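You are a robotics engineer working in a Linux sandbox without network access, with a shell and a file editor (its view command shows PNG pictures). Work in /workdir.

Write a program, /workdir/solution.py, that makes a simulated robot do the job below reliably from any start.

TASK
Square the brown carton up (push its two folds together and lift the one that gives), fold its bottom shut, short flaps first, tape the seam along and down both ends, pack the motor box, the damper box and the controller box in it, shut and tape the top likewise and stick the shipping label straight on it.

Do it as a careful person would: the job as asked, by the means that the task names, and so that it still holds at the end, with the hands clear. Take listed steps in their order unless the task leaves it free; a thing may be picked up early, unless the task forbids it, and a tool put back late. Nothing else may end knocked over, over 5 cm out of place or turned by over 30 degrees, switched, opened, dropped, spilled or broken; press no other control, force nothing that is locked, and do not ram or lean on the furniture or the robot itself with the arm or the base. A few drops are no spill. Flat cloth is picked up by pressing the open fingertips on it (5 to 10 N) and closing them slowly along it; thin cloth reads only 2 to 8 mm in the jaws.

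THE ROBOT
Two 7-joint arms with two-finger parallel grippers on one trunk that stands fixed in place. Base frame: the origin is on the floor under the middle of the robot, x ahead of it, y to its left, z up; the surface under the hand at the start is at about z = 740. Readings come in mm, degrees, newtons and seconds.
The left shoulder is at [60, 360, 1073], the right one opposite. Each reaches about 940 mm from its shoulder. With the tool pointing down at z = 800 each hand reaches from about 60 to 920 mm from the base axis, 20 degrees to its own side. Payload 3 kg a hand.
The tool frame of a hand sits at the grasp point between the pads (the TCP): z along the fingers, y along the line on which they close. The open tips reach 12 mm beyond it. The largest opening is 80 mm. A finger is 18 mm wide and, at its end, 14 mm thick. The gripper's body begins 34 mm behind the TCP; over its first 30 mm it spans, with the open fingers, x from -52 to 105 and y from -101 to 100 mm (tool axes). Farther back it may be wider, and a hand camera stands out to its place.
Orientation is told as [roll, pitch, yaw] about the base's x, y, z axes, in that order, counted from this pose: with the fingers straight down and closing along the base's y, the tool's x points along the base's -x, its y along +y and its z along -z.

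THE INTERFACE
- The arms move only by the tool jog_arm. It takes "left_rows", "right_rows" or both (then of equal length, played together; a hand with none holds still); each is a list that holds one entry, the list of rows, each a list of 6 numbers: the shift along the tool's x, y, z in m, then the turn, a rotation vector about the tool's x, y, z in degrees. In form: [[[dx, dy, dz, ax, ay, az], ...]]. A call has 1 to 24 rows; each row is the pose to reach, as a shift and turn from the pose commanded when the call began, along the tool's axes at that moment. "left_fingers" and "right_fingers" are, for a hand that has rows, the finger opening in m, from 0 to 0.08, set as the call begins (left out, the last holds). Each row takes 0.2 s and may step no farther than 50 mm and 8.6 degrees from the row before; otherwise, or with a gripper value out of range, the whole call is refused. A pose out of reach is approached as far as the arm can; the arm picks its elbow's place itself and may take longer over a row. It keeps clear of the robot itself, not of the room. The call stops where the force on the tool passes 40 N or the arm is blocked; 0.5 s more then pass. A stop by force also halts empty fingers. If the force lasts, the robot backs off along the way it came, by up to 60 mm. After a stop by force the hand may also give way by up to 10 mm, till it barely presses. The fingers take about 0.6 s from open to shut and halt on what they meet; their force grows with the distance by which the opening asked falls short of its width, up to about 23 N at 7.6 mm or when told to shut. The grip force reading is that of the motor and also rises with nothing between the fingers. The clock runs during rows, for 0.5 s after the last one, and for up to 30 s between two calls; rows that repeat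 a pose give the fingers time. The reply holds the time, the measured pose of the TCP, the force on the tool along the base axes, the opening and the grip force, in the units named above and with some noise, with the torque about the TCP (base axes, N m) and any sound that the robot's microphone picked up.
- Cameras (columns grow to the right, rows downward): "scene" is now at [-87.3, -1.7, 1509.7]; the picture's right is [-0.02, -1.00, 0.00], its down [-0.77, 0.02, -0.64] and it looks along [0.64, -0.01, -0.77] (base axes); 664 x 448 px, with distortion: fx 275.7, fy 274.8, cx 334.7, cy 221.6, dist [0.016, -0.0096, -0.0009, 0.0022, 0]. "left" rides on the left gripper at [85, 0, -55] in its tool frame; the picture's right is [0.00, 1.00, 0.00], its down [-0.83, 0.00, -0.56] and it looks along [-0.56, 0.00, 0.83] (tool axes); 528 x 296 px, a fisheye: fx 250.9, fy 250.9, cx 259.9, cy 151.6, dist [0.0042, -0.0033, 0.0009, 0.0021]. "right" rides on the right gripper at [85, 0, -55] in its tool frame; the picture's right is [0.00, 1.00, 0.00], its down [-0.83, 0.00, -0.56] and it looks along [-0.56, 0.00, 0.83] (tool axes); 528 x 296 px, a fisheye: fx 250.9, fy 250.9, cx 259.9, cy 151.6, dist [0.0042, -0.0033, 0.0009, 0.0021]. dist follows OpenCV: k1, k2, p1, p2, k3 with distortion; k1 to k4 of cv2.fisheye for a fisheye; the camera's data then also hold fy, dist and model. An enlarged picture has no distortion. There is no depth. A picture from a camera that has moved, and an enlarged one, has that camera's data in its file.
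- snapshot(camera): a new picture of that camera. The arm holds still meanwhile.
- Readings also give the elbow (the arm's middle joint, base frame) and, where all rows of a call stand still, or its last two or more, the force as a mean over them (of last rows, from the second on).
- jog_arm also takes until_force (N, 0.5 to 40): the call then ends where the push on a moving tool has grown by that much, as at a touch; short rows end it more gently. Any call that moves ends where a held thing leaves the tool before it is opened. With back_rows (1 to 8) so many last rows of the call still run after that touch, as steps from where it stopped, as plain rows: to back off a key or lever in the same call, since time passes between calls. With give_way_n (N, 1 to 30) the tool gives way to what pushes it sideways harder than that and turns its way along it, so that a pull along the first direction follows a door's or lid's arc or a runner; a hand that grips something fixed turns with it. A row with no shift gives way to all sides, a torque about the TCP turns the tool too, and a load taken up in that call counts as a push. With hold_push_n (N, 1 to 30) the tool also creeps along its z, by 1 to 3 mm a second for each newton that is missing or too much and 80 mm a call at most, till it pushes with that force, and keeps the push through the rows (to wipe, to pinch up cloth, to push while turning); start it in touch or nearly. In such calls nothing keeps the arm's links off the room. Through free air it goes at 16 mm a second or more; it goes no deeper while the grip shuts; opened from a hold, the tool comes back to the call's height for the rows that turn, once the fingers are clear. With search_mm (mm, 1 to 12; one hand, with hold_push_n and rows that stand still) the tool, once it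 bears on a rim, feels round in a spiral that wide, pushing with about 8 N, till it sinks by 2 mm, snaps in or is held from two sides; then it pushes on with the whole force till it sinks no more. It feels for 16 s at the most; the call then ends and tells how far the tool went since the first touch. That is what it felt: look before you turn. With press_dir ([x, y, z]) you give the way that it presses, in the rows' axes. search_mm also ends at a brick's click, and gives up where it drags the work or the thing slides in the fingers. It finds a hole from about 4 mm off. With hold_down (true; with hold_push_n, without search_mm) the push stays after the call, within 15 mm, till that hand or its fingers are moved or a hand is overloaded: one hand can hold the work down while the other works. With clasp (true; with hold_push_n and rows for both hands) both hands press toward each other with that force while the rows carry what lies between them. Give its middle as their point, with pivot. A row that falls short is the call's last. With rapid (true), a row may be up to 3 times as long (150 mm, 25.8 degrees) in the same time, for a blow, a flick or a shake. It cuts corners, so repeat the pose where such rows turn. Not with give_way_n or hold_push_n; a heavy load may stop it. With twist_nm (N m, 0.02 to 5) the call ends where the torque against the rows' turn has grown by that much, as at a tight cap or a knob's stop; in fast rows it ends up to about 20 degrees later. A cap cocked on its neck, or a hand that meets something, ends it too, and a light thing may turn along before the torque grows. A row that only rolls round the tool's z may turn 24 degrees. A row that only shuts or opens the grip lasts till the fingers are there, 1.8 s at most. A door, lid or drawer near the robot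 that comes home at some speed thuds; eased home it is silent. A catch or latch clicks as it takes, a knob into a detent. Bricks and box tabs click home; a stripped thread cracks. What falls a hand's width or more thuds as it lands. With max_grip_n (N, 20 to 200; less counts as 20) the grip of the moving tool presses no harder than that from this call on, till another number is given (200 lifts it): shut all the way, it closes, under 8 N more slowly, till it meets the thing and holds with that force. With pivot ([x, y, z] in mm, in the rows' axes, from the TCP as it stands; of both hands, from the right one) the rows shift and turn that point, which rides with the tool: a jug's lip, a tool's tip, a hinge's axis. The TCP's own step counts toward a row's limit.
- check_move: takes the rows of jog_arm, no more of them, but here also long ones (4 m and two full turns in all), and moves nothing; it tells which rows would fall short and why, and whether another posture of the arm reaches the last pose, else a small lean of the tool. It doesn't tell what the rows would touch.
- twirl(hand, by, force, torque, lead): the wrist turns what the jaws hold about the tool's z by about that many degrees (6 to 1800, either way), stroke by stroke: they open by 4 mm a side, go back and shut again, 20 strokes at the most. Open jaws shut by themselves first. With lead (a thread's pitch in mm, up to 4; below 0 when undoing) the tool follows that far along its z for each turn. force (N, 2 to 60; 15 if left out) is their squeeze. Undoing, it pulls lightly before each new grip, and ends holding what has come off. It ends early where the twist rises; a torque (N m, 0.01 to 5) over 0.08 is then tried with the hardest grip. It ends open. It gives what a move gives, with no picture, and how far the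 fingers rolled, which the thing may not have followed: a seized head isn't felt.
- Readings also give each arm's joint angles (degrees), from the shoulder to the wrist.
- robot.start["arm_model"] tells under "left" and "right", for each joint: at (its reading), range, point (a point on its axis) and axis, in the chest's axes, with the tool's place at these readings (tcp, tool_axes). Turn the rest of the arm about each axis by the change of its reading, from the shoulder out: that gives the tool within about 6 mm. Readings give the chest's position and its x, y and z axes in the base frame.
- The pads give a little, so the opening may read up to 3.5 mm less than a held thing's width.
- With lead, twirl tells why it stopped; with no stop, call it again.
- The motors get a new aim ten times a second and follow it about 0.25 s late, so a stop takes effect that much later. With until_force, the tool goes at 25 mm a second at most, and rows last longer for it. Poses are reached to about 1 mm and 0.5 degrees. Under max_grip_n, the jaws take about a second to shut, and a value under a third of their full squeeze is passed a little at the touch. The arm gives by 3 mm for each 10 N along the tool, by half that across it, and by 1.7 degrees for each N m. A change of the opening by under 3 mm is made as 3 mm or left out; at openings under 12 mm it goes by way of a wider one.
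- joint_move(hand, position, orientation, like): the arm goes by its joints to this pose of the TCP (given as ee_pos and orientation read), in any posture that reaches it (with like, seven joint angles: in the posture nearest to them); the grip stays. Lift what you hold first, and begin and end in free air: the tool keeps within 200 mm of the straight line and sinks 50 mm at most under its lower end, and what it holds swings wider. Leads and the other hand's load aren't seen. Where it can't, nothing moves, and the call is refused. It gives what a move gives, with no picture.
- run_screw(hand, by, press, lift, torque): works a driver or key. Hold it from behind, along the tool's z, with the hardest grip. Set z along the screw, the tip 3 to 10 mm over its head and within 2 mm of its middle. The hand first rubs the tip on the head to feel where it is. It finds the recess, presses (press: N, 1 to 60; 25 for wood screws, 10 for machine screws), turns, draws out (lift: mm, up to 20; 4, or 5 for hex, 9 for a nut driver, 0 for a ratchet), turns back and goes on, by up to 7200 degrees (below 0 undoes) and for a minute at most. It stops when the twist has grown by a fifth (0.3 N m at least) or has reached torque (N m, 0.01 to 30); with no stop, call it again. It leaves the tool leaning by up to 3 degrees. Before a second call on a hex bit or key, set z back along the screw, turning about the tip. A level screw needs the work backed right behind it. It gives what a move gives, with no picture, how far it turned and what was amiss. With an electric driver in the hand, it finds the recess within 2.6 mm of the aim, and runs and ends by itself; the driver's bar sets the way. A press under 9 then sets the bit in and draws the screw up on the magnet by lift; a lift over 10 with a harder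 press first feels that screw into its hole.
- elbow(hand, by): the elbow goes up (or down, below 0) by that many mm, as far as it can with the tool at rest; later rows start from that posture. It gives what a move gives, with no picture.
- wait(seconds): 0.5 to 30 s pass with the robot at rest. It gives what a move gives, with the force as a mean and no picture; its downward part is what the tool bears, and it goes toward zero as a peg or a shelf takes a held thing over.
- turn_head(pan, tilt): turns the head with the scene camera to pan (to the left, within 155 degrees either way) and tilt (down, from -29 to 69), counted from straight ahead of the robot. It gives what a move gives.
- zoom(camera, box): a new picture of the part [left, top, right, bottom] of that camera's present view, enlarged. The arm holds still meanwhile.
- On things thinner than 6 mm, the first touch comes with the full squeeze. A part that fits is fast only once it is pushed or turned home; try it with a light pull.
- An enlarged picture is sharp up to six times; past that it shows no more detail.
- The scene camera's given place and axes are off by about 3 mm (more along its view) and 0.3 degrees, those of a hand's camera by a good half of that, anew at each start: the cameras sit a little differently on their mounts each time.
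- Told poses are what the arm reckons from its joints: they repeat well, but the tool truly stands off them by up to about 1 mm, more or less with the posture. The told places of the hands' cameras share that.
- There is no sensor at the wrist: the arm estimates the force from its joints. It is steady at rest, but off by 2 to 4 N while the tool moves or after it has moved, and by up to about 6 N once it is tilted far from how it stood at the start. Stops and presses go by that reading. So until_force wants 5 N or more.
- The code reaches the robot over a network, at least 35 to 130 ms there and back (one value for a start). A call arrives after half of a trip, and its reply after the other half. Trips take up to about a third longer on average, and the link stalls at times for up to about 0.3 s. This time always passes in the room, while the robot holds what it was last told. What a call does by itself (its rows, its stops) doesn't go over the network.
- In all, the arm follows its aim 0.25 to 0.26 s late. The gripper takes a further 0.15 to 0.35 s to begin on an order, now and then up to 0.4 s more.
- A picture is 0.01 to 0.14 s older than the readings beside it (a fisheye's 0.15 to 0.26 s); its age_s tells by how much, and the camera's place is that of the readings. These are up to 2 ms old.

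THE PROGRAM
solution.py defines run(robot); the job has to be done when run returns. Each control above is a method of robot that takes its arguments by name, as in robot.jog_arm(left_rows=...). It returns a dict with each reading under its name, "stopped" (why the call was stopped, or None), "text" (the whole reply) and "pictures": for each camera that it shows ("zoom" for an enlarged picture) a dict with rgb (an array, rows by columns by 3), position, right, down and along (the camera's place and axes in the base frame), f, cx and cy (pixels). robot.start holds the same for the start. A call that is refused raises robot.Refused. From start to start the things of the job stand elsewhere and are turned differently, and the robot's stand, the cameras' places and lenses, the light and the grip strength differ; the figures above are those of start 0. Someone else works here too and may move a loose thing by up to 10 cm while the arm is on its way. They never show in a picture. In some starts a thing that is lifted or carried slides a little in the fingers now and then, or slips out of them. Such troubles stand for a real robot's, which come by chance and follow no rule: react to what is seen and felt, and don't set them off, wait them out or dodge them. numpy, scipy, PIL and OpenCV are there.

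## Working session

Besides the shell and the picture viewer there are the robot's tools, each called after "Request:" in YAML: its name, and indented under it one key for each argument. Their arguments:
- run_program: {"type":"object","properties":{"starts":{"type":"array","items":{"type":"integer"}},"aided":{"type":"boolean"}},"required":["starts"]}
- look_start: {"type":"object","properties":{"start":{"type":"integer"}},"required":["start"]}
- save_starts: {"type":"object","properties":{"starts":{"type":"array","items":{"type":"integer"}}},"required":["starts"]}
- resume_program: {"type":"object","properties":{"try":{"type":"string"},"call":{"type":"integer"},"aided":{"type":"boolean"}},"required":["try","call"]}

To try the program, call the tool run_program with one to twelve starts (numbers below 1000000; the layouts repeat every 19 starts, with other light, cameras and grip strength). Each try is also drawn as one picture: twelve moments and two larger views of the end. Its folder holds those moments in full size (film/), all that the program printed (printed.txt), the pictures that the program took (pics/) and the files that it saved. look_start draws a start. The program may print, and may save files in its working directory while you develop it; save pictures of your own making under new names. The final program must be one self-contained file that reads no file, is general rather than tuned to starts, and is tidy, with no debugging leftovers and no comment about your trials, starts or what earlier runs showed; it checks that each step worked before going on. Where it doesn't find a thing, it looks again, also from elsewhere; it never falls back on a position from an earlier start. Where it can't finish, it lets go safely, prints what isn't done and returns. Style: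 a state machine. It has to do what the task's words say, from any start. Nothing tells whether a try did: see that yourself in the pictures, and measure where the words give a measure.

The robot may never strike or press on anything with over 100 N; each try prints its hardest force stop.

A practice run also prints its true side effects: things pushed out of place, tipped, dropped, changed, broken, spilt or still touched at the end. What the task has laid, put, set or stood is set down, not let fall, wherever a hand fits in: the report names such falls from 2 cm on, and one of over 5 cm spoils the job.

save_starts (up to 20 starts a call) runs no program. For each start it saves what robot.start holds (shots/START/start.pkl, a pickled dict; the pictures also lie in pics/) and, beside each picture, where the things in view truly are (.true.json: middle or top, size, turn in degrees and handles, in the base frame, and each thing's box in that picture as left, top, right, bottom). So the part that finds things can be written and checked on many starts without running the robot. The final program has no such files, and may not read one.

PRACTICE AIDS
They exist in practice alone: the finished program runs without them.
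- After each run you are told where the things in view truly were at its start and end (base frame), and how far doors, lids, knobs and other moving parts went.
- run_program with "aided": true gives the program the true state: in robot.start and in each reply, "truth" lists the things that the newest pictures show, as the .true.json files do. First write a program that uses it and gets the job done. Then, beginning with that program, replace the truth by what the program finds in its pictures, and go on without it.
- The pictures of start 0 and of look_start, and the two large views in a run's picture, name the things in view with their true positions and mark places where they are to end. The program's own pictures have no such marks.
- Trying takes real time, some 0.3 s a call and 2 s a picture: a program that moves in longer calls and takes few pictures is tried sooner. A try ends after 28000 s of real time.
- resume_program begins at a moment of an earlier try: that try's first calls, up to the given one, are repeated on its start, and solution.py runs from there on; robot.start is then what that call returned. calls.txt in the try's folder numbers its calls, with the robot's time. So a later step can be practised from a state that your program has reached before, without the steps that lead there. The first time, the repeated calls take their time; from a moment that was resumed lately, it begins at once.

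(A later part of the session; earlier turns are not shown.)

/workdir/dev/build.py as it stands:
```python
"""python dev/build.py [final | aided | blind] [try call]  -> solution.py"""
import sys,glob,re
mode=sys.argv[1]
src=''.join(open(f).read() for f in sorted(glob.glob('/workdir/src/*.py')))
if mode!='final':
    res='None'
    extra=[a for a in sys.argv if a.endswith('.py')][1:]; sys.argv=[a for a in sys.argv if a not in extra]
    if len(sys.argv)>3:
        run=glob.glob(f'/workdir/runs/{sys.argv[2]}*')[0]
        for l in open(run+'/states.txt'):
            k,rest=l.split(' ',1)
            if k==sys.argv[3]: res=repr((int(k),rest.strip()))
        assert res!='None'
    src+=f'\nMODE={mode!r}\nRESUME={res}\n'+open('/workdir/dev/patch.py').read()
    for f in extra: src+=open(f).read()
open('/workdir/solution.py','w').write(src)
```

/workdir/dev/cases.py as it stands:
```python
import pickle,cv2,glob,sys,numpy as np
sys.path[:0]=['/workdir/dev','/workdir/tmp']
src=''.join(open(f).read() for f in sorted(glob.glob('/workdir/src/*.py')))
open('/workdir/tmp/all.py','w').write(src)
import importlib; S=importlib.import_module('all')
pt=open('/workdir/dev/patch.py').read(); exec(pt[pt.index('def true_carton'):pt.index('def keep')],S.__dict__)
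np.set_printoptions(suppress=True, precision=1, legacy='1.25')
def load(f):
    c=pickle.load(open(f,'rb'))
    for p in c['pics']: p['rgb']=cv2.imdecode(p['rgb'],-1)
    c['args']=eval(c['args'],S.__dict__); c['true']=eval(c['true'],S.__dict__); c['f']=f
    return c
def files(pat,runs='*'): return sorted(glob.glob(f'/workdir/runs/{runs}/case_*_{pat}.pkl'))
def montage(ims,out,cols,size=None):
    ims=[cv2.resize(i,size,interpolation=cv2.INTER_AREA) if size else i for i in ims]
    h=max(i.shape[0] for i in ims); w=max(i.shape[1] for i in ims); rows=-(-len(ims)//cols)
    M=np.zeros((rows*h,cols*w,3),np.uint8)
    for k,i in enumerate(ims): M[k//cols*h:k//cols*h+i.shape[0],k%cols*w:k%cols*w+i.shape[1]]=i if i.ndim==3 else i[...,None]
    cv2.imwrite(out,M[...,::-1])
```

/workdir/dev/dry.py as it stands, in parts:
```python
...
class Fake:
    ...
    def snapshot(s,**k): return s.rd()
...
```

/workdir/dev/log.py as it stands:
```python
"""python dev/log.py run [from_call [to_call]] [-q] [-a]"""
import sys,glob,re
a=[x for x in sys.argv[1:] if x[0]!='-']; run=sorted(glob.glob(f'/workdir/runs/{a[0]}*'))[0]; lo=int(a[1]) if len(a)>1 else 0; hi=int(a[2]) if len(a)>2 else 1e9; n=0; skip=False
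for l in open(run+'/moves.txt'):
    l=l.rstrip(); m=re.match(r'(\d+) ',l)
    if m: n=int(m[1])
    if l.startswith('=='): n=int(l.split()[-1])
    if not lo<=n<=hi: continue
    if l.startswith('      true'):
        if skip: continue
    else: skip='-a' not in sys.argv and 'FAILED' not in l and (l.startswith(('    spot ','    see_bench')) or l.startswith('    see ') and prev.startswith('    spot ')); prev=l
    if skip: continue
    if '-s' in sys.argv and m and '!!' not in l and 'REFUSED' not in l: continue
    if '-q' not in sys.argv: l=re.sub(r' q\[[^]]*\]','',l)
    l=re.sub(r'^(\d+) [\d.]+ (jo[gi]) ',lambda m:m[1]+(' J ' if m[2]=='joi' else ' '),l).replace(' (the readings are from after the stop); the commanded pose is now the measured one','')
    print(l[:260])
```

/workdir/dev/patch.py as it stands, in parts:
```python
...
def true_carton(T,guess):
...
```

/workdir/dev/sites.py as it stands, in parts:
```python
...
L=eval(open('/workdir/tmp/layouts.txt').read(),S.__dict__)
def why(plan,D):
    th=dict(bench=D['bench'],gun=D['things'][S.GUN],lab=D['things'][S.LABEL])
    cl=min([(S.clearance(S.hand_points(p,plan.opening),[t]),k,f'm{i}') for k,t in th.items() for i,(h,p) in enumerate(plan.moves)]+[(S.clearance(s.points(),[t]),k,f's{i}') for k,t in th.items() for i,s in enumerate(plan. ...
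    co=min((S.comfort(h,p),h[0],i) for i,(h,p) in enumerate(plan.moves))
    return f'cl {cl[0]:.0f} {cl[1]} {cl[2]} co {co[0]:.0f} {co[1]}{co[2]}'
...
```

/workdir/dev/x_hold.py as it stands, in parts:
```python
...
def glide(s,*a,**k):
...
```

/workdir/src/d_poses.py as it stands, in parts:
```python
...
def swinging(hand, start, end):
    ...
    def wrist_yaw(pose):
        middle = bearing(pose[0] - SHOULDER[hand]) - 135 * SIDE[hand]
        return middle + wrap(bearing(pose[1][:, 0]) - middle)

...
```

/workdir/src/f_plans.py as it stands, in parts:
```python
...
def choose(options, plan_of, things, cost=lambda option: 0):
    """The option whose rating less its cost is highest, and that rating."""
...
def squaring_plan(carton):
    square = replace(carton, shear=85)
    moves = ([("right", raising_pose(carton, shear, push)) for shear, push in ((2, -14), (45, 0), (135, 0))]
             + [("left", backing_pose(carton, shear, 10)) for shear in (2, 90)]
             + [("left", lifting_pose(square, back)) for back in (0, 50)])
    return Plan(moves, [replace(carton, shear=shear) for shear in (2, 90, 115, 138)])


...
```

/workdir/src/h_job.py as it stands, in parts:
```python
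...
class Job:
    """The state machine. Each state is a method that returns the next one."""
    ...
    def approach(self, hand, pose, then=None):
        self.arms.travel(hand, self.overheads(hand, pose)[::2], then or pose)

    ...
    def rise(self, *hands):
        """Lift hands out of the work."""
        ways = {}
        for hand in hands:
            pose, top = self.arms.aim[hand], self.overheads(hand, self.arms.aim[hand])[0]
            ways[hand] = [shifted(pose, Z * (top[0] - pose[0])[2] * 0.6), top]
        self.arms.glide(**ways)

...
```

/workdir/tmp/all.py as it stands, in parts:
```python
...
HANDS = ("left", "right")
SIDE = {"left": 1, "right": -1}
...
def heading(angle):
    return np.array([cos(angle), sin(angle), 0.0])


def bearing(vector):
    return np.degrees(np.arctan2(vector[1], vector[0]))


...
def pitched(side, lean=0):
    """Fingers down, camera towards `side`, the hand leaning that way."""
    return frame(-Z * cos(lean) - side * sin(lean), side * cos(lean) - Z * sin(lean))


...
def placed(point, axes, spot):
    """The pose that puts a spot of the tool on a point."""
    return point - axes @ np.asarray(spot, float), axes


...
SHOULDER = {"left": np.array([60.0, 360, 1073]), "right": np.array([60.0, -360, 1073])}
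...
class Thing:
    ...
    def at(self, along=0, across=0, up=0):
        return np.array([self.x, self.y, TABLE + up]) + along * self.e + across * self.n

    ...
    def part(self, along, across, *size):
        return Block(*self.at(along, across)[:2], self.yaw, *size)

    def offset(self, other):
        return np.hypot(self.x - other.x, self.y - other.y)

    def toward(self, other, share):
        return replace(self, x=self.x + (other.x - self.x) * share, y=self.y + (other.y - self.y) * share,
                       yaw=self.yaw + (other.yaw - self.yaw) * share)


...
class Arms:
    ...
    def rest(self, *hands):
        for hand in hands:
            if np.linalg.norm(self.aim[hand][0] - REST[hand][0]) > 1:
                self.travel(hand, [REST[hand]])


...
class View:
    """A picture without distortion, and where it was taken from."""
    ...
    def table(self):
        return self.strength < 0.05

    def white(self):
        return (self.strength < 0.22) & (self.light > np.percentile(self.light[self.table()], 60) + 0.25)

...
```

View /workdir/tmp/m.png

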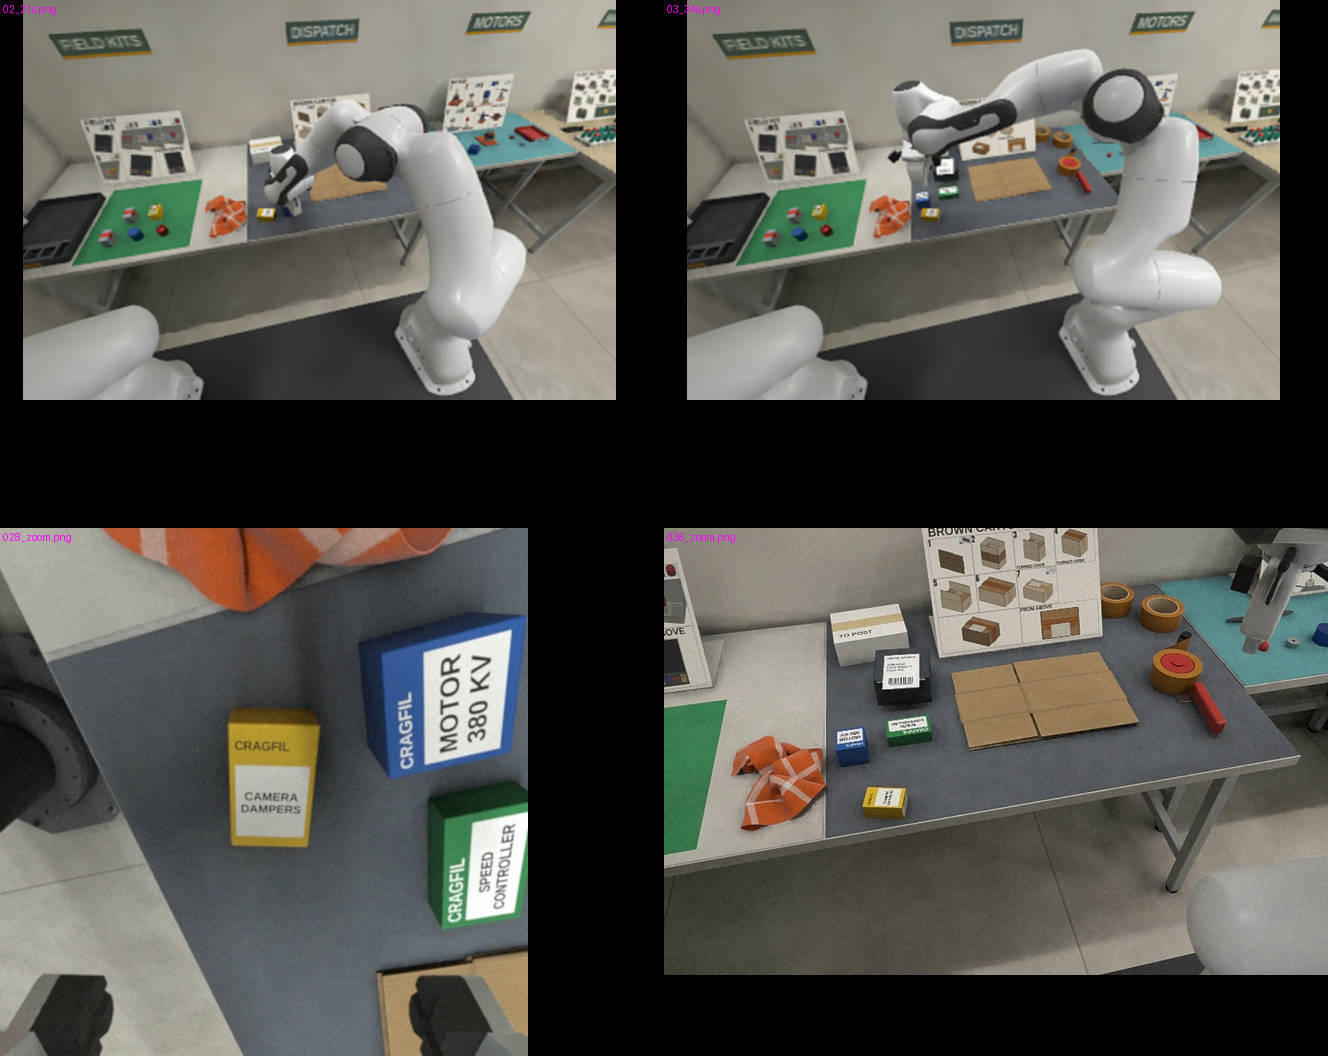

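```bash
cd /workdir; cat dev/sites.py; cat dev/dry2.py; cat dev/parkmap.py; cat dev/dryall.sh
```

```text
import sys; sys.path.insert(0,'/workdir/dev')
from cases import *
import time
from multiprocessing import Pool
L=eval(open('/workdir/tmp/layouts.txt').read(),S.__dict__)
def why(plan,D):
    th=dict(bench=D['bench'],gun=D['things'][S.GUN],lab=D['things'][S.LABEL])
    cl=min([(S.clearance(S.hand_points(p,plan.opening),[t]),k,f'm{i}') for k,t in th.items() for i,(h,p) in enumerate(plan.moves)]+[(S.clearance(s.points(),[t]),k,f's{i}') for k,t in th.items() for i,s in enumerate(plan.shapes)])
    co=min((S.comfort(h,p),h[0],i) for i,(h,p) in enumerate(plan.moves))
    return f'cl {cl[0]:.0f} {cl[1]} {cl[2]} co {co[0]:.0f} {co[1]}{co[2]}'
def one(n):
    D=L[n]; t=time.process_time()
    try: st=S.choose_sites(D['carton'],D['bench'],[D['bench'],D['things'][S.GUN],D['things'][S.LABEL]])
    except S.Trouble as e: return f'{n} {e}'
    c=D['carton']; b=D['bench']
    return f"{n:2d} f{b.front:.0f} lf{b.leaflet.x:.0f} {c.x:.0f},{c.y:.0f},{c.yaw:.0f} "+' '.join(f'| {x.x:.0f},{x.y:.0f},{x.yaw:.0f} {why(f(x),D)}' for f,x in zip((S.squaring_plan,S.folding_plan,S.working_plan),st))+f' {time.process_time()-t:.0f}s'
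if __name__=='__main__':
    for r in Pool(2).imap(one,[int(a) for a in sys.argv[1:]] or range(19)): print(r)
"""dry run of src with a fake robot:  python dev/dry2.py starts..."""
import warnings; warnings.simplefilter('ignore')
import sys,glob,pickle,time,traceback,numpy as np
sys.path[:0]=['/workdir/dev','/workdir/tmp']
import ik,lays
src=''.join(open(f).read() for f in sorted(glob.glob('/workdir/src/*.py')))
open('/workdir/tmp/all.py','w').write(src)
import importlib; S=importlib.import_module('all')
pt=open('/workdir/dev/patch.py').read(); exec(pt[pt.index('def true_carton'):pt.index('def keep')],S.__dict__)
Rot=S.Rotation
np.set_printoptions(suppress=True, precision=1, legacy='1.25')
V='-v' in sys.argv
class Fake:
    class Refused(Exception): pass
    def __init__(s,start):
        s.start=pickle.load(open(f'/workdir/shots/{start}/start.pkl','rb')); s.n=0; s.rows=0; s.q={}; s.job=None; s.said=set()
        s.P={h:(np.array(s.start[h+'_ee_pos']),Rot.from_euler('xyz',s.start[h+'_orientation'],degrees=True).as_matrix()@S.FINGERS_DOWN) for h in S.HANDS}; s.w={'left':80,'right':80}
    def rd(s):
        r={'clock':0,'stopped':None,'text':'clock','truth':[],'pictures':s.start['pictures']}
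        fr={f.f_code.co_name:f for f,_ in traceback.walk_stack(None)}; F=[0,0,0]
        if 'break_folds' in fr: F=list(14*s.job.carton.e)
        for h,(p,R) in s.P.items():
            r.update({h+'_ee_pos':list(p),h+'_orientation':list(Rot.from_matrix(R@S.FINGERS_DOWN).as_euler('xyz',degrees=True)),h+'_wrist_force':F,h+'_grip_width':s.w[h]})
        return r
    def where(s):
        fr=[f for f in traceback.extract_stack() if f.name in S.Job.__dict__]; return ' '.join(f'{f.name}:{f.lineno}' for f in (fr[:1]+fr[1:][-1:]))
    def say(s,t):
        if (s.where(),t[:8]) not in s.said: print('   ',s.where(),t); s.said.add((s.where(),t[:8]))
    def jog_arm(s,**k):
        s.n+=1; QS={}
        for h in S.HANDS:
            if h+'_rows' not in k: QS[h]=[ik.best(h,*s.P[h])[1]]*24; continue
            p,R=s.P[h]; ms=[]; cl=[]
            if h+'_fingers' in k:
                s.w[h]=k[h+'_fingers']*1000
                if s.w[h]==0:
                    fr={f.f_code.co_name:f for f,_ in traceback.walk_stack(None)}
                    s.w[h]=fr['take_box'].f_locals['box'].width if 'take_box' in fr else 3 if 'pinch' in fr else 22 if 'tape' in fr else 0
            rows=k[h+'_rows'][0]; s.rows+=len(rows)
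            for i,r in enumerate(rows):
                q=p+R@np.array(r[:3])*1000; Q=R@Rot.from_rotvec(np.radians(r[3:])).as_matrix()
                if i%2==0 or i==len(rows)-1:
                    ms.append(ik.best(h,q,Q)); pts=S.hand_points((q,Q),s.w[h])
                    cl.append(min((S.clearance(pts,[t]),n) for n,t in list(s.job.things.items())+[('bench',s.job.bench)]) if s.job.bench else (99,''))
            QS[h]=[m[1] for m in ms]; s.P[h]=(q,Q); i=int(np.argmin([m[0] for m in ms]))
            if ms[i][0]<8: s.say(f'{h} margin {ms[i][0]:.0f} row {i+1}/{len(ms)} {ms[i][1]} sw {ms[i][2]}')
            w=s.where()
            if min(cl)[0]<6 and not any(x in w for x in('take_box','carry','release_box','park','pack','lay_gun','drag','label')) and not('tape' in w and min(cl)[1]==S.GUN and h=='right'): s.say(f'{h} clear {min(cl)[0]:.0f} {min(cl)[1]}')
        G=[(ik.gap(a,c),i) for i,(a,c) in enumerate(zip(QS['left'],QS['right'])) if a and c]
        if G and min(G)[0][0]<40 and min(G)[0][1] not in('H1H2','BT'): s.say(f'gap {min(G)}')
        return s.rd()
    def joint_move(s,hand,position,orientation,like=None):
        s.n+=1; s.P[hand]=(np.array(position),Rot.from_euler('xyz',orientation,degrees=True).as_matrix()@S.FINGERS_DOWN)
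        Q={h:ik.best(h,*s.P[h]) for h in S.HANDS}
        if Q[hand][0]<8: s.say(f'{hand} JM margin {Q[hand]} {s.P[hand][0]}')
        elif all(q[1] for q in Q.values()):
            g=ik.gap(Q['left'][1],Q['right'][1])
            if g[0]<40 and g[1]!='BT': s.say(f'JM gap {g} '+str([s.P[h][0].round() for h in S.HANDS]))
        return s.rd()
    def wait(s,**k): s.n+=1; return s.rd()
    def zoom(s,**k): s.n+=1; return {'pictures':{'zoom':s.start['pictures']['scene']}}
import json,os
def truth(n):
    T=lays.T(n)
    f=f'/workdir/tmp/truth{n%19}.json'
    if os.path.exists(f):
        for k,t in json.load(open(f)).items(): T.setdefault(k,t)
    for t in T.values(): t['n']=0
    return T
if __name__=='__main__':
  for n in [int(a) for a in sys.argv[1:] if a[0]!='-']:
    D=eval(open('/workdir/tmp/layouts.txt').read(),S.__dict__)[n]; print('== start',n,'front',round(D['bench'].front),'left',round(D['bench'].left),'leaf',round(D['bench'].leaflet.x),'gun',S.brief(D['things'][S.GUN]),'lab',S.brief(D['things'][S.LABEL]))
    R=Fake(n); job=S.Job(R); R.job=job; S.Eyes.close_up=lambda *a:None
    S.see_bench=lambda p:D['bench']; S.spot=lambda nm,p,b:job.things.get(nm) or D['things'][nm]; S.see=lambda nm,p,e:e
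    S.spot_carton=lambda p,b,g:job.carton or D['carton']; S.see_carton=lambda p,e:e[0]
    state=job.survey
    def carry(name,hand,box,spot,f=job.carry): print(f'    {nm} carry {name[:3]} {hand[0]} {box.x:.0f},{box.y:.0f},{box.yaw:.0f} -> {spot.x:.0f},{spot.y:.0f},{spot.yaw:.0f}'); f(name,hand,box,spot)
    def nudge(name,f=job.nudge): print('    nudge',name); f(name)
    cp=S.__dict__.setdefault('cp0',S.choose_pinch)
    def pin(*a): r=cp(*a); print('   ',r); return r
    S.choose_pinch=pin
    job.carry=carry; job.nudge=nudge
    try:
      for i in range(60):
        t=time.process_time(); nm=state.__name__; before=dict(job.things); state=state()
        if V: print(nm,R.n,R.rows,f'{time.process_time()-t:.1f}s')
        if nm=='survey': print('   ',S.brief(job.carton),'->',*[S.brief(x)[:22] for x in(job.squaring_site,job.folding_site,job.taping_site)],f'{time.process_time()-t:.1f}s', 'ratings',[round(f(x).rating(job.obstacles(*S.BOX_SIZES))) for f,x in((S.squaring_plan,job.squaring_site),(S.folding_plan,job.folding_site),(S.working_plan,job.taping_site))])
        if time.process_time()-t>15: print('    slow',nm,round(time.process_time()-t))
        if not state or (nm=='clear_table' and '-s' in sys.argv): break
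    except (S.Trouble,KeyError) as e: print('   TROUBLE',nm,repr(e))
    print('    calls',R.n,'rows',R.rows)
import sys; sys.path.insert(0,'/workdir/dev')
from cases import *
from multiprocessing import Pool
L=eval(open('/workdir/tmp/layouts.txt').read(),S.__dict__)
def one(n):
    D=L[n]; job=S.Job.__new__(S.Job); job.bench=b=D['bench']; job.carton=D['carton']; job.things=dict(D['things'])
    job.squaring_site,job.folding_site,job.taping_site=S.choose_sites(job.carton,b,job.obstacles(*S.BOX_SIZES))
    im=np.full((480,660,3),255,np.uint8); px=lambda p:(int((420-p[1])*.55),int((1080-p[0])*.55))
    sq,wk=job.squaring_room(),job.working_room()
    fixed=job.obstacles(*S.BOX_SIZES)
    for x in np.arange(b.front+40,b.front+420,20):
        for y in np.arange(b.left-30,b.left-880,-20):
            bs=[S.Block(x,y,yaw,90,52,30) for yaw in(0,45,90,135)]
            bs=[q for q in bs if q.distance(sq)>22 and S.clearance(q.points(),fixed+[job.carton])>14 and q.points()[:,0].min()>b.front+10]
            if not bs: continue
            ok=max(S.choose(S.box_grips(q),lambda g:S.taking_plan(h,g[0],q,90),fixed+[job.carton])[1] for q in bs for h in S.HANDS)>25
            cv2.circle(im,px((x,y)),4,((0,200,0) if any(q.distance(wk)>22 for q in bs) else (0,200,255)) if ok else (255,180,0),-1)
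    for pts,c in((sq,(255,0,0)),(wk,(200,0,200))):
        for p in pts: cv2.circle(im,px(p),1,c if p[2]<740+40 else (255,200,200),-1)
    for t in job.obstacles()+[job.carton,job.squaring_site,job.taping_site]:
        for k in t.blocks(): cv2.polylines(im,[cv2.convexHull(np.array([px(p) for p in k.solids()[0]]))],True,(0,0,255) if t is job.carton else (0,0,0))
    cv2.line(im,px((b.front,b.left)),px((b.front,b.left-910)),(0,0,0)); cv2.putText(im,str(n),(5,20),0,.7,(255,0,255),2)
    return im
if __name__=='__main__': montage(Pool(2).map(one,[int(a) for a in sys.argv[1:]]),'/workdir/tmp/m.png',2)
export OMP_NUM_THREADS=1; cd /workdir; python dev/dry2.py >/dev/null
(timeout 560 python dev/dry2.py 0 1 2 3 4 5 6 7 8 9 > tmp/d0.txt 2>&1 & sleep 2; timeout 560 python dev/dry2.py 10 11 12 13 14 15 16 17 18 > tmp/d1.txt 2>&1; wait); cat tmp/d0.txt tmp/d1.txt | grep -v "right clear -[12] tape gun\|ratings\|calls" | sed 's/B(//g; s/== start \([0-9]*\).*/== \1/; s/array//g' | cut -c1-200 > tmp/d.txt
```

```bash
cd /workdir; for s in 41 50 46; do echo "#### $s"; python dev/log.py 076_start$s -a | grep -E "drag|carton|true C" | cut -c1-170 | head -36; done
```

```text
#### 41
    spot_carton  C(587.2 -255.8 -89.0 lying 2 0 0 0 0) 0.3s
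      true C(587.0 -268.0 -88.0 lying 2.0 0 0 0 0)
== slide_carton 21
22 J slide_carton:1301 look_round:1141 | r [430,-500,1120] F[1,0,0] w65
    spot_carton  C(588.7 -256.4 -89.0 lying 2 0 0 0 0) 0.3s
      true C(587.0 -268.0 -88.0 lying 2.0 0 0 0 0)
27 J slide_carton:1305 approach:1081 | r [590,-308,1012] F[0,1,1] w65
28 slide_carton:1305 drag:1125 | r [589,-308,776] F[-1,0,1] w80
29 slide_carton:1305 drag:1126 | r [590,-309,765] F[-2,-1,6] w80
30 slide_carton:1305 drag:1127 | r [572,-290,764] F[3,-2,8] w79
31 slide_carton:1305 drag:1128 | r [569,-289,779] F[0,0,1] w80
32 slide_carton:1305 rise:1097 | r [569,-290,1011] F[0,0,-1] w80
33 J slide_carton:1307 view:1137 | r [544,-460,1073] F[-1,2,-1] w80
34 J slide_carton:1307 view:1137 | l [545,-169,1072] F[0,-2,-1] w80
    see_carton  C(580.7 -258.0 -89.6 lying 2 0 0 0 0) 0.4s
      true C(580.0 -257.0 -89.0 lying 2.0 0 0 0 0)
== slide_carton 36
37 J slide_carton:1301 look_round:1141 | l [390,600,1120] F[-2,0,-1] w80
38 J slide_carton:1301 look_round:1141 | r [429,-500,1120] F[1,0,-1] w80
    spot_carton  C(580.8 -245.6 -89.6 lying 2 0 0 0 0) 0.3s
      true C(580.0 -257.0 -89.0 lying 2.0 0 0 0 0)
43 J slide_carton:1305 approach:1081 | r [581,-297,1012] F[-1,0,1] w80
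44 slide_carton:1305 drag:1125 | r [581,-297,776] F[-1,0,0] w80
45 slide_carton:1305 drag:1126 | r [581,-298,765] F[-4,-1,9] w80
46 slide_carton:1305 drag:1127 | r [573,-293,765] F[2,-4,8] w80
47 slide_carton:1305 drag:1128 | r [570,-291,779] F[0,0,1] w80
48 slide_carton:1305 rise:1097 | r [571,-291,1011] F[-1,-1,-1] w80
49 J slide_carton:1307 view:1137 | r [545,-461,1073] F[0,1,-1] w80
50 J slide_carton:1307 view:1137 | l [544,-170,1072] F[-1,-1,0] w80
    see_carton  C(578.8 -255.0 -89.4 lying 2 0 0 0 0) 0.3s
      true C(578.0 -254.0 -89.0 lying 2.0 0 0 0 0)
== slide_carton 52
53 J slide_carton:1301 look_round:1141 | l [389,600,1120] F[-1,-1,0] w80
54 J slide_carton:1301 look_round:1141 | r [430,-501,1120] F[0,-1,0] w80
    spot_carton  C(578.5 -242.8 -89.4 lying 2 0 0 0 0) 0.3s
      true C(578.0 -254.0 -89.0 lying 2.0 0 0 0 0)
#### 50
    spot_carton  C(599.9 -218.6 -141.0 lying 2 0 0 0 0) 0.4s
== slide_carton 20
21 J slide_carton:1301 look_round:1141 | l [390,600,1120] F[1,0,0] w69
    spot_carton  C(600.5 -218.3 -141.0 lying 2 0 0 0 0) 0.3s
      true C(598.0 -212.0 -141.0 lying 2.0 0 0 0 0)
26 J slide_carton:1305 approach:1081 | r [560,-252,1012] F[1,1,1] w80
27 slide_carton:1305 drag:1125 | r [560,-250,776] F[0,2,0] w80
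28 slide_carton:1305 drag:1126 | r [560,-252,765] F[-2,-2,11] w80
29 slide_carton:1305 drag:1127 | r [553,-270,765] F[0,5,10] w80
30 slide_carton:1305 drag:1128 | r [552,-272,779] F[1,1,0] w80
31 slide_carton:1305 rise:1097 | r [552,-272,1012] F[0,0,0] w80
32 joint_move slide_carton:1307 view:1137 REFUSED it found no way there; nothing moved
33 J slide_carton:1307 view:1137 | r [488,-429,1073] F[1,0,-2] w80
34 J slide_carton:1307 view:1137 | l [525,-149,1073] F[-1,0,0] w69
    see_carton  C(596.5 -214.0 -139.2 lying 2 0 0 0 0) 0.6s
      true C(596.0 -215.0 -139.0 lying 2.0 0 0 0 0)
== slide_carton 36
37 J slide_carton:1301 look_round:1141 | l [390,600,1120] F[0,1,0] w69
38 J slide_carton:1301 look_round:1141 | r [430,-500,1120] F[-1,0,0] w80
    spot_carton  C(597.6 -220.1 -139.2 lying 2 0 0 0 0) 0.3s
      true C(596.0 -215.0 -139.0 lying 2.0 0 0 0 0)
43 J slide_carton:1305 approach:1081 | r [558,-254,1012] F[0,1,0] w80
44 slide_carton:1305 drag:1125 | r [558,-254,776] F[0,2,0] w80
45 slide_carton:1305 drag:1126 | r [558,-254,765] F[-3,-1,9] w80
46 slide_carton:1305 drag:1127 | r [553,-270,765] F[1,6,8] w80
47 slide_carton:1305 drag:1128 | r [552,-272,779] F[0,1,0] w80
48 slide_carton:1305 rise:1097 | r [552,-272,1012] F[-2,0,-1] w80
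49 J slide_carton:1307 view:1137 | r [525,-440,1073] F[-1,1,-1] w80
50 J slide_carton:1307 view:1137 | l [526,-148,1073] F[0,-2,1] w69
    see_carton  C(595.7 -215.5 -138.5 lying 2 0 0 0 0) 0.5s
      true C(594.0 -216.0 -138.0 lying 2.0 0 0 0 0)
== slide_carton 52
53 J slide_carton:1301 look_round:1141 | l [391,600,1120] F[0,0,1] w69
54 J slide_carton:1301 look_round:1141 | r [429,-500,1120] F[0,2,0] w80
    spot_carton  C(596.5 -221.6 -138.5 lying 2 0 0 0 0) 0.3s
      true C(594.0 -216.0 -138.0 lying 2.0 0 0 0 0)
#### 46
    spot_carton  C(713.3 -207.8 -106.0 lying 2 0 0 0 0) 0.3s
== slide_carton 6
    spot_carton  C(713.9 -207.7 -106.0 lying 2 0 0 0 0) 0.3s
      true C(710.0 -211.0 -106.0 lying 2.0 0 0 0 0)
11 J slide_carton:1305 approach:1081 | r [699,-258,1013] F[2,0,1] w80
12 slide_carton:1305 drag:1125 | r [699,-258,777] F[1,0,0] w80
13 slide_carton:1305 drag:1126 | r [700,-258,766] F[-2,-1,9] w80
14 slide_carton:1305 drag:1127 | r [647,-272,765] F[6,2,6] w80
15 slide_carton:1305 drag:1128 | r [645,-273,780] F[2,-1,0] w80
16 slide_carton:1305 rise:1097 | r [644,-274,1012] F[1,-1,0] w80
17 J slide_carton:1307 view:1137 | r [628,-441,1073] F[0,0,2] w80
18 J slide_carton:1307 view:1137 | l [628,-149,1072] F[0,2,0] w80
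    see_carton  C(674.1 -220 -96.2 lying 2 0 0 0 0) 0.3s
      true C(672.0 -220.0 -97.0 lying 2.0 0 0 0 0)
== slide_carton 20
21 J slide_carton:1301 look_round:1141 | l [390,600,1120] F[-1,2,0] w80
22 J slide_carton:1301 look_round:1141 | r [430,-500,1120] F[2,0,2] w80
    spot_carton  C(672.6 -216.3 -96.2 lying 2 0 0 0 0) 0.3s
      true C(672.0 -220.0 -97.0 lying 2.0 0 0 0 0)
27 J slide_carton:1305 approach:1081 | r [667,-268,1012] F[1,-1,-1] w80
28 slide_carton:1305 drag:1125 | r [667,-268,776] F[1,-1,1] w80
29 slide_carton:1305 drag:1126 | r [667,-268,765] F[-3,-2,8] w80
30 slide_carton:1305 drag:1127 | r [651,-271,765] F[4,1,7] w80
31 slide_carton:1305 drag:1128 | r [650,-272,779] F[1,-1,1] w80
32 slide_carton:1305 rise:1097 | r [650,-273,1012] F[3,0,0] w80
33 J slide_carton:1307 view:1137 | r [628,-441,1073] F[1,2,0] w80
34 J slide_carton:1307 view:1137 | l [628,-150,1072] F[0,1,-1] w80
    see_carton  C(669.3 -222.6 -94.8 lying 2 0 0 0 0) 0.3s
      true C(668.0 -222.0 -95.0 lying 2.0 0 0 0 0)
    see_carton  FAILED the carton is not to be seen 0.5s
      true C(674.0 -163.0 -95.0 lying 25.0 0 0 0 0)
    spot_carton  C(619.6 -211.6 -148.8 lying 85 0 0 0 0) 0.3s
      true C(674.0 -163.0 -95.0 lying 25.0 0 0 0 0)
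    spot_carton  C(660.5 -220.8 -174.8 lying 85 0 0 0 0) 0.2s
      true C(674.0 -163.0 -95.0 lying 25.0 0 0 0 0)
    spot_carton  C(658.4 -222.2 -173.8 lying 85 0 0 0 0) 0.2s
```

```bash
cd /workdir; python dev/dry2.py >/dev/null; cat > tmp/t1.py <<'E'
import sys; sys.path.insert(0,'/workdir/dev')
from sites import *
def one(n):
    D=L[n]; c=D['carton']; b=D['bench']; th=[b,D['things'][S.GUN],D['things'][S.LABEL]]
    opts=[S.replace(c,x=c.x+dx,y=c.y+dy) for dx in range(-150,61,15) for dy in range(-120,121,15) if c.x+dx>b.front+90]
    s,r=S.choose(opts,S.squaring_plan,th,lambda s:0.08*s.offset(c))
    s2,r2=S.choose(opts,S.squaring_plan,th,lambda s:0.01*s.offset(c))
    g=D['things'][S.GUN]; l=D['things'][S.LABEL]
    return f"{n:2d} f{b.front:.0f} l{b.left:.0f} lf{b.leaflet.x:.0f} gun {g.x:.0f},{g.y:.0f} lab {l.x:.0f},{l.y:.0f} c {c.x:.0f},{c.y:.0f},{c.yaw:.0f} asis {why(S.squaring_plan(c),D)} | d {s.x-c.x:.0f},{s.y-c.y:.0f} r{r:.0f} {why(S.squaring_plan(s),D)} | d {s2.x-c.x:.0f},{s2.y-c.y:.0f} r{r2:.0f}"
if __name__=='__main__':
    for r in Pool(2).imap(one,range(19)): print(r)
E
time python tmp/t1.py
```

```text
 0 f342 l312 lf763 gun 560,-457 lab 688,156 c 583,-59,-103 asis cl -18 lab m4 co 10 l5 | d -60,-30 r20 cl 16 gun s0 co 20 l5 | d -60,-30 r20
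 1 f341 l300 lf706 gun 598,-473 lab 679,146 c 436,-110,-87 asis cl 30 gun m0 co 16 r1 | d 60,15 r27 cl 25 lab s3 co 27 r1 | d 60,30 r27
 2 f288 l203 lf750 gun 521,-572 lab 596,97 c 425,-194,-91 asis cl 17 bench m5 co 12 r1 | d 45,-15 r20 cl 14 bench m5 co 20 r1 | d 45,-15 r20
 3 f441 l159 lf829 gun 717,-630 lab 760,34 c 594,-268,-89 asis cl -11 bench m6 co 40 l4 | d -30,60 r39 cl 25 bench m6 co 39 r1 | d -30,60 r39
 4 f388 l316 lf873 gun 657,-419 lab 754,133 c 583,-85,-70 asis cl -29 gun m0 co 26 l4 | d -15,90 r35 cl 27 gun m0 co 35 l4 | d -15,90 r35
 5 f388 l164 lf848 gun 605,-642 lab 698,-27 c 607,-259,-85 asis cl -29 gun m0 co 38 l4 | d -105,105 r29 cl 18 lab s0 co 29 r1 | d -105,105 r29
 6 f483 l163 lf954 gun 713,-619 lab 826,-12 c 759,-228,-91 asis cl -14 lab s3 co -100 l3 | d -150,0 r39 cl 31 lab s3 co 39 l5 | d -150,0 r39
 7 f335 l355 lf777 gun 601,-379 lab 638,175 c 513,-44,-84 asis cl -14 lab s3 co 30 l4 | d -60,30 r24 cl 24 lab s2 co 24 r1 | d -60,30 r24
 8 f485 l208 lf873 gun 750,-622 lab 834,80 c 713,-215,-107 asis cl -3 bench s3 co -100 l3 | d -135,-90 r24 cl 47 gun s0 co 24 l5 | d -135,-90 r24
 9 f385 l308 lf853 gun 596,-453 lab 707,155 c 636,-91,-77 asis cl -29 gun m0 co 38 l4 | d -135,75 r33 cl 28 gun m0 co 33 l6 | d -135,75 r33
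10 f337 l213 lf811 gun 560,-619 lab 616,41 c 612,-229,-75 asis cl -3 lab m4 co 34 l4 | d 0,-30 r9 cl 5 lab m4 co 34 l4 | d 0,-30 r9
11 f427 l204 lf887 gun 668,-625 lab 724,68 c 587,-275,-95 asis cl 13 gun m0 co 39 l5 | d 0,15 r38 cl 28 gun m0 co 38 l5 | d 0,15 r38
12 f330 l204 lf796 gun 583,-585 lab 656,74 c 592,-214,-141 asis cl -11 bench s3 co -100 l3 | d -45,15 r5 cl 12 lab s3 co 5 r1 | d -45,15 r5
13 f441 l154 lf906 gun 659,-645 lab 748,-0 c 720,-244,-137 asis cl -20 lab s3 co -100 l3 | d -150,30 r-54 cl -34 lab m4 co 8 l5 | d -150,30 r-54
14 f485 l160 lf957 gun 720,-592 lab 795,62 c 588,-304,-75 asis cl -11 gun s0 co 32 l5 | d 30,120 r21 cl 13 gun m0 co 34 l4 | d 30,120 r21
15 f438 l212 lf905 gun 661,-565 lab 771,59 c 727,-153,-93 asis cl -28 lab m4 co 23 l5 | d -150,-45 r37 cl 27 lab s3 co 37 l5 | d -150,-45 r37
16 f391 l259 lf872 gun 595,-523 lab 707,41 c 529,-111,-83 asis cl 4 lab s1 co 32 l4 | d -15,15 r32 cl 20 lab s0 co 32 l4 | d -15,15 r32
17 f290 l165 lf748 gun 505,-622 lab 594,11 c 470,-233,-90 asis cl -7 bench m5 co 21 r1 | d -60,45 r7 cl 4 lab s3 co 9 r1 | d -60,45 r7
18 f281 l306 lf693 gun 505,-470 lab 613,129 c 519,-69,-86 asis cl -31 lab s3 co 33 r1 | d -105,75 r17 cl 12 lab s0 co 17 r1 | d -105,75 r17
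real	0m25.180s
user	0m48.721s
sys	0m0.072s
```

```bash
cd /workdir; python - <<'E'
import re
p='src/d_poses.py'; s=open(p).read()
s=s.replace("middle = bearing(pose[0] - SHOULDER[hand]) - 135 * SIDE[hand]","middle = bearing(pose[0] - SHOULDER[hand]) + 135 * SIDE[hand]")
open(p,'w').write(s)
E
cat > dev/x_drag.py <<'E'

def slide_carton(self):
    A=self.arms; T=self.robot.truth
    def tc():
        self.robot.snapshot(camera='scene'); return true_carton(T,None)
    def go(d,rot,depth,hands,op,step=8):
        c=tc(); mid=c.part(75,0,0,0,0); m2=replace(mid,x=mid.x+d[0],y=mid.y+d[1],yaw=mid.yaw+rot)
        spots={'right':(0,0) if len(hands)==1 else (140,0),'left':(-150,-30)}
        def pose(h,m,up):
            side=m.e*-SIDE[h]
            return placed(m.at(*spots[h],12.3+up),pitched(side if h=='right' else heading(m.yaw+225)),(0,0,12))
        for h in hands: self.approach(h,pose(h,mid,0))
        A.glide(**{h:[pose(h,mid,80),pose(h,mid,12)] for h in hands},grip=op)
        A.glide(**{h:[pose(h,mid,-depth)] for h in hands},step=4)
        A.glide(**{h:[pose(h,mid.toward(m2,s),-depth) for s in (.25,.5,.75,1)] for h in hands},step=step,swing=2.5)
        A.glide(**{h:[pose(h,m2,15)] for h in hands},step=6)
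        self.rise(*hands); A.rest(*hands); c2=tc(); m=c2.part(75,0,0,0,0)
        print(hands,d,rot,depth,op,step,'got',round(m.x-mid.x),round(m.y-mid.y),round(m.yaw-mid.yaw,1),'shear',c2.shear)
    A.rest(*HANDS)
    go((-50,0),0,3,['right'],80); go((-50,0),0,8,['right'],80); go((-50,0),0,3,['right'],0); go((40,0),0,3,['right'],80,20)
    go((0,0),15,3,['right','left'],0); go((0,0),15,7,['right','left'],0); go((30,0),10,3,['right','left'],0)
    raise SystemExit
Job.slide_carton=slide_carton; Job.clear_table=lambda s:s.slide_carton
E
python dev/build.py aided dev/x_drag.py; cat shots/13/pics/000_scene.true.json | python -c "
import json,sys
for t in json.load(sys.stdin):
    if 'box' in t['name']: print(t['name'],t['centre'],t['yaw'])"
```

```text
Traceback (most recent call last):
  File "<string>", line 4, in <module>
    if 'box' in t['name']: print(t['name'],t['centre'],t['yaw'])
                ~^^^^^^^^
TypeError: string indices must be integers, not 'str'
```

Request:
run_program:
  starts: [13]
  aided: true

```text
start 13: the program ran to its end; ended at 6 s after 5 calls; force stops 0; side effects: none; picture: runs/077_start13/film.png
truly, at the start (base frame, mm): motor box middle [486.0, -31.0, 765.0], turned 13.0 degrees; brown carton inside top [682.0, -204.0, 818.0], turned -137.0 degrees; damper box middle [485.0, 60.0, 757.0], turned -35.0 degrees; controller box middle [604.0, 16.0, 755.0], turned -109.0 degrees; shipping label middle [740.0, 5.0, 815.0], turned -90.0 degrees; brown carton back bottom flap middle [542.0, -273.0, 751.0], turned to 0.0 degrees (shut 90.0, open 0.0); brown carton right bottom flap middle [519.0, -300.0, 744.0], turned to -0.0 degrees (shut 90.0, open 0.0); brown carton back wall middle [602.0, -339.0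, 751.0], turned to 178.0 degrees (shut 90.0, open 0.0); brown carton front bottom flap middle [652.0, -172.0, 742.0], turned to 0.0 degrees (shut 90.0, open 0.0); brown carton back top flap middle [662.0, -404.0, 751.0], turned to 0.0 degrees (shut 90.0, open 0.0); brown carton left bottom flap middle [681.0, -151.0, 748.0], turned to 0.0 degrees (shut 90.0, open 0.0); landing cloth middle [595.0, 239.0, 760.0], its own corners [[621.0, 339.0, 741.0], [656.0, 260.0, 756.0], [626.0, 188.0, 782.0], [478.0, 276.0, 741.0]], 23% lying open; brown carton left wall middle [738.0, -214.0, 748.0], turned to 2.0 degrees (shut 90.0, open 0.0); brown carton left top flap middle [796.0, -276.0, 748.0], turned to 0.0 degrees (shut 90.0, open 0.0)
truly, at the end (base frame, mm): motor box middle [486.0, -31.0, 765.0], turned 13.0 degrees; brown carton inside top [682.0, -204.0, 818.0], turned -137.0 degrees; damper box middle [485.0, 60.0, 757.0], turned -35.0 degrees; controller box middle [604.0, 16.0, 755.0], turned -109.0 degrees; shipping label middle [740.0, 5.0, 815.0], turned -90.0 degrees; lens filter tin middle [545.0, 575.0, 761.0], turned -90.0 degrees; spare battery middle [545.0, 670.0, 762.0], turned -90.0 degrees; spare motor middle [545.0, 480.0, 763.0], turned -90.0 degrees; brown carton right wall middle [576.0, -363.0, 744.0], turned to 2.0 degrees (shut 90.0, open 0.0); brown carton right bottom flap middle [519.0, -300.0, 744.0], turned to -0.0 degrees (shut 90.0, open 0.0); brown carton back wall middle [602.0, -339.0, 751.0], turned to 178.0 degrees (shut 90.0, open 0.0); spare battery middle [650.0, 623.0, 762.0], turned -90.0 degrees; red tape gun middle [649.0, -628.0, 769.0], turned 5.0 degrees; brown carton back top flap middle [662.0, -404.0, 751.0],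 turned to 0.0 degrees (shut 90.0, open 0.0); brown carton back bottom flap middle [542.0, -273.0, 751.0], turned to 0.0 degrees (shut 90.0, open 0.0); wind meter middle [650.0, 528.0, 760.0], turned -90.0 degrees
truly, parts that move: brown carton back bottom flap turns from 90 (shut) to 0 (open) degrees: 0 at the start, 0 to 0 on the way, 0 at the end; brown carton right bottom flap turns from 90 (shut) to 0 (open) degrees: -0 at the start, -0 to -0 on the way, -0 at the end; brown carton back wall turns from 90 (shut) to 0 (open) degrees: 178 at the start, 178 to 178 on the way, 178 at the end; brown carton front bottom flap turns from 90 (shut) to 0 (open) degrees: 0 at the start, 0 to 0 on the way, 0 at the end; brown carton back top flap turns from 90 (shut) to 0 (open) degrees: 0 at the start, 0 to 0 on the way, 0 at the end; brown carton left bottom flap turns from 90 (shut) to 0 (open) degrees: 0 at the start, 0 to 0 on the way, 0 at the end; brown carton left wall turns from 90 (shut) to 0 (open) degrees: 2 at the start, 2 to 2 on the way, 2 at the end; brown carton left top flap turns from 90 (shut) to 0 (open) degrees: 0 at the start, 0 to 0 on the way, 0 at the end
survey: the leaflet is not to be seen
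look_round: the leaflet is not to be seen
survey: the leaflet is not to be seen
too much trouble 5
calls 5 real 4
```

```bash
cd /workdir; ls runs/077_start13/pics; cat dev/cases.py
```

```text
000_left.json
000_left.png
000_right.json
000_right.png
000_scene.json
000_scene.png
004_zoom.json
004_zoom.png
005_zoom.json
005_zoom.png
006_zoom.json
006_zoom.png
import pickle,cv2,glob,sys,numpy as np
sys.path[:0]=['/workdir/dev','/workdir/tmp']
src=''.join(open(f).read() for f in sorted(glob.glob('/workdir/src/*.py')))
open('/workdir/tmp/all.py','w').write(src)
import importlib; S=importlib.import_module('all')
pt=open('/workdir/dev/patch.py').read(); exec(pt[pt.index('def true_carton'):pt.index('def keep')],S.__dict__)
np.set_printoptions(suppress=True, precision=1, legacy='1.25')
def load(f):
    c=pickle.load(open(f,'rb'))
    for p in c['pics']: p['rgb']=cv2.imdecode(p['rgb'],-1)
    c['args']=eval(c['args'],S.__dict__); c['true']=eval(c['true'],S.__dict__); c['f']=f
    return c
def files(pat,runs='*'): return sorted(glob.glob(f'/workdir/runs/{runs}/case_*_{pat}.pkl'))
def montage(ims,out,cols,size=None):
    ims=[cv2.resize(i,size,interpolation=cv2.INTER_AREA) if size else i for i in ims]
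    h=max(i.shape[0] for i in ims); w=max(i.shape[1] for i in ims); rows=-(-len(ims)//cols)
    M=np.zeros((rows*h,cols*w,3),np.uint8)
    for k,i in enumerate(ims): M[k//cols*h:k//cols*h+i.shape[0],k%cols*w:k%cols*w+i.shape[1]]=i if i.ndim==3 else i[...,None]
    cv2.imwrite(out,M[...,::-1])
```

View /workdir/runs/077_start13/pics/003_zoom.png

```text
The path /workdir/runs/077_start13/pics/003_zoom.png does not exist. Please provide a valid path.
```

```bash
cd /workdir; cat > tmp/t2.py <<'E'
import sys; sys.path.insert(0,'/workdir/dev')
from cases import *
c=load(files('see_bench','077_start13')[0]); v=S.View(c['pics'][0])
print(v.table_tint)
montage([c['pics'][0]['rgb'],v.table().astype(np.uint8)*255,v.white().astype(np.uint8)*255,np.clip(v.strength*800,0,255).astype(np.uint8)],'/workdir/tmp/m.png',2)
E
python tmp/t2.py
```

```text
[ 0. -0.]
```

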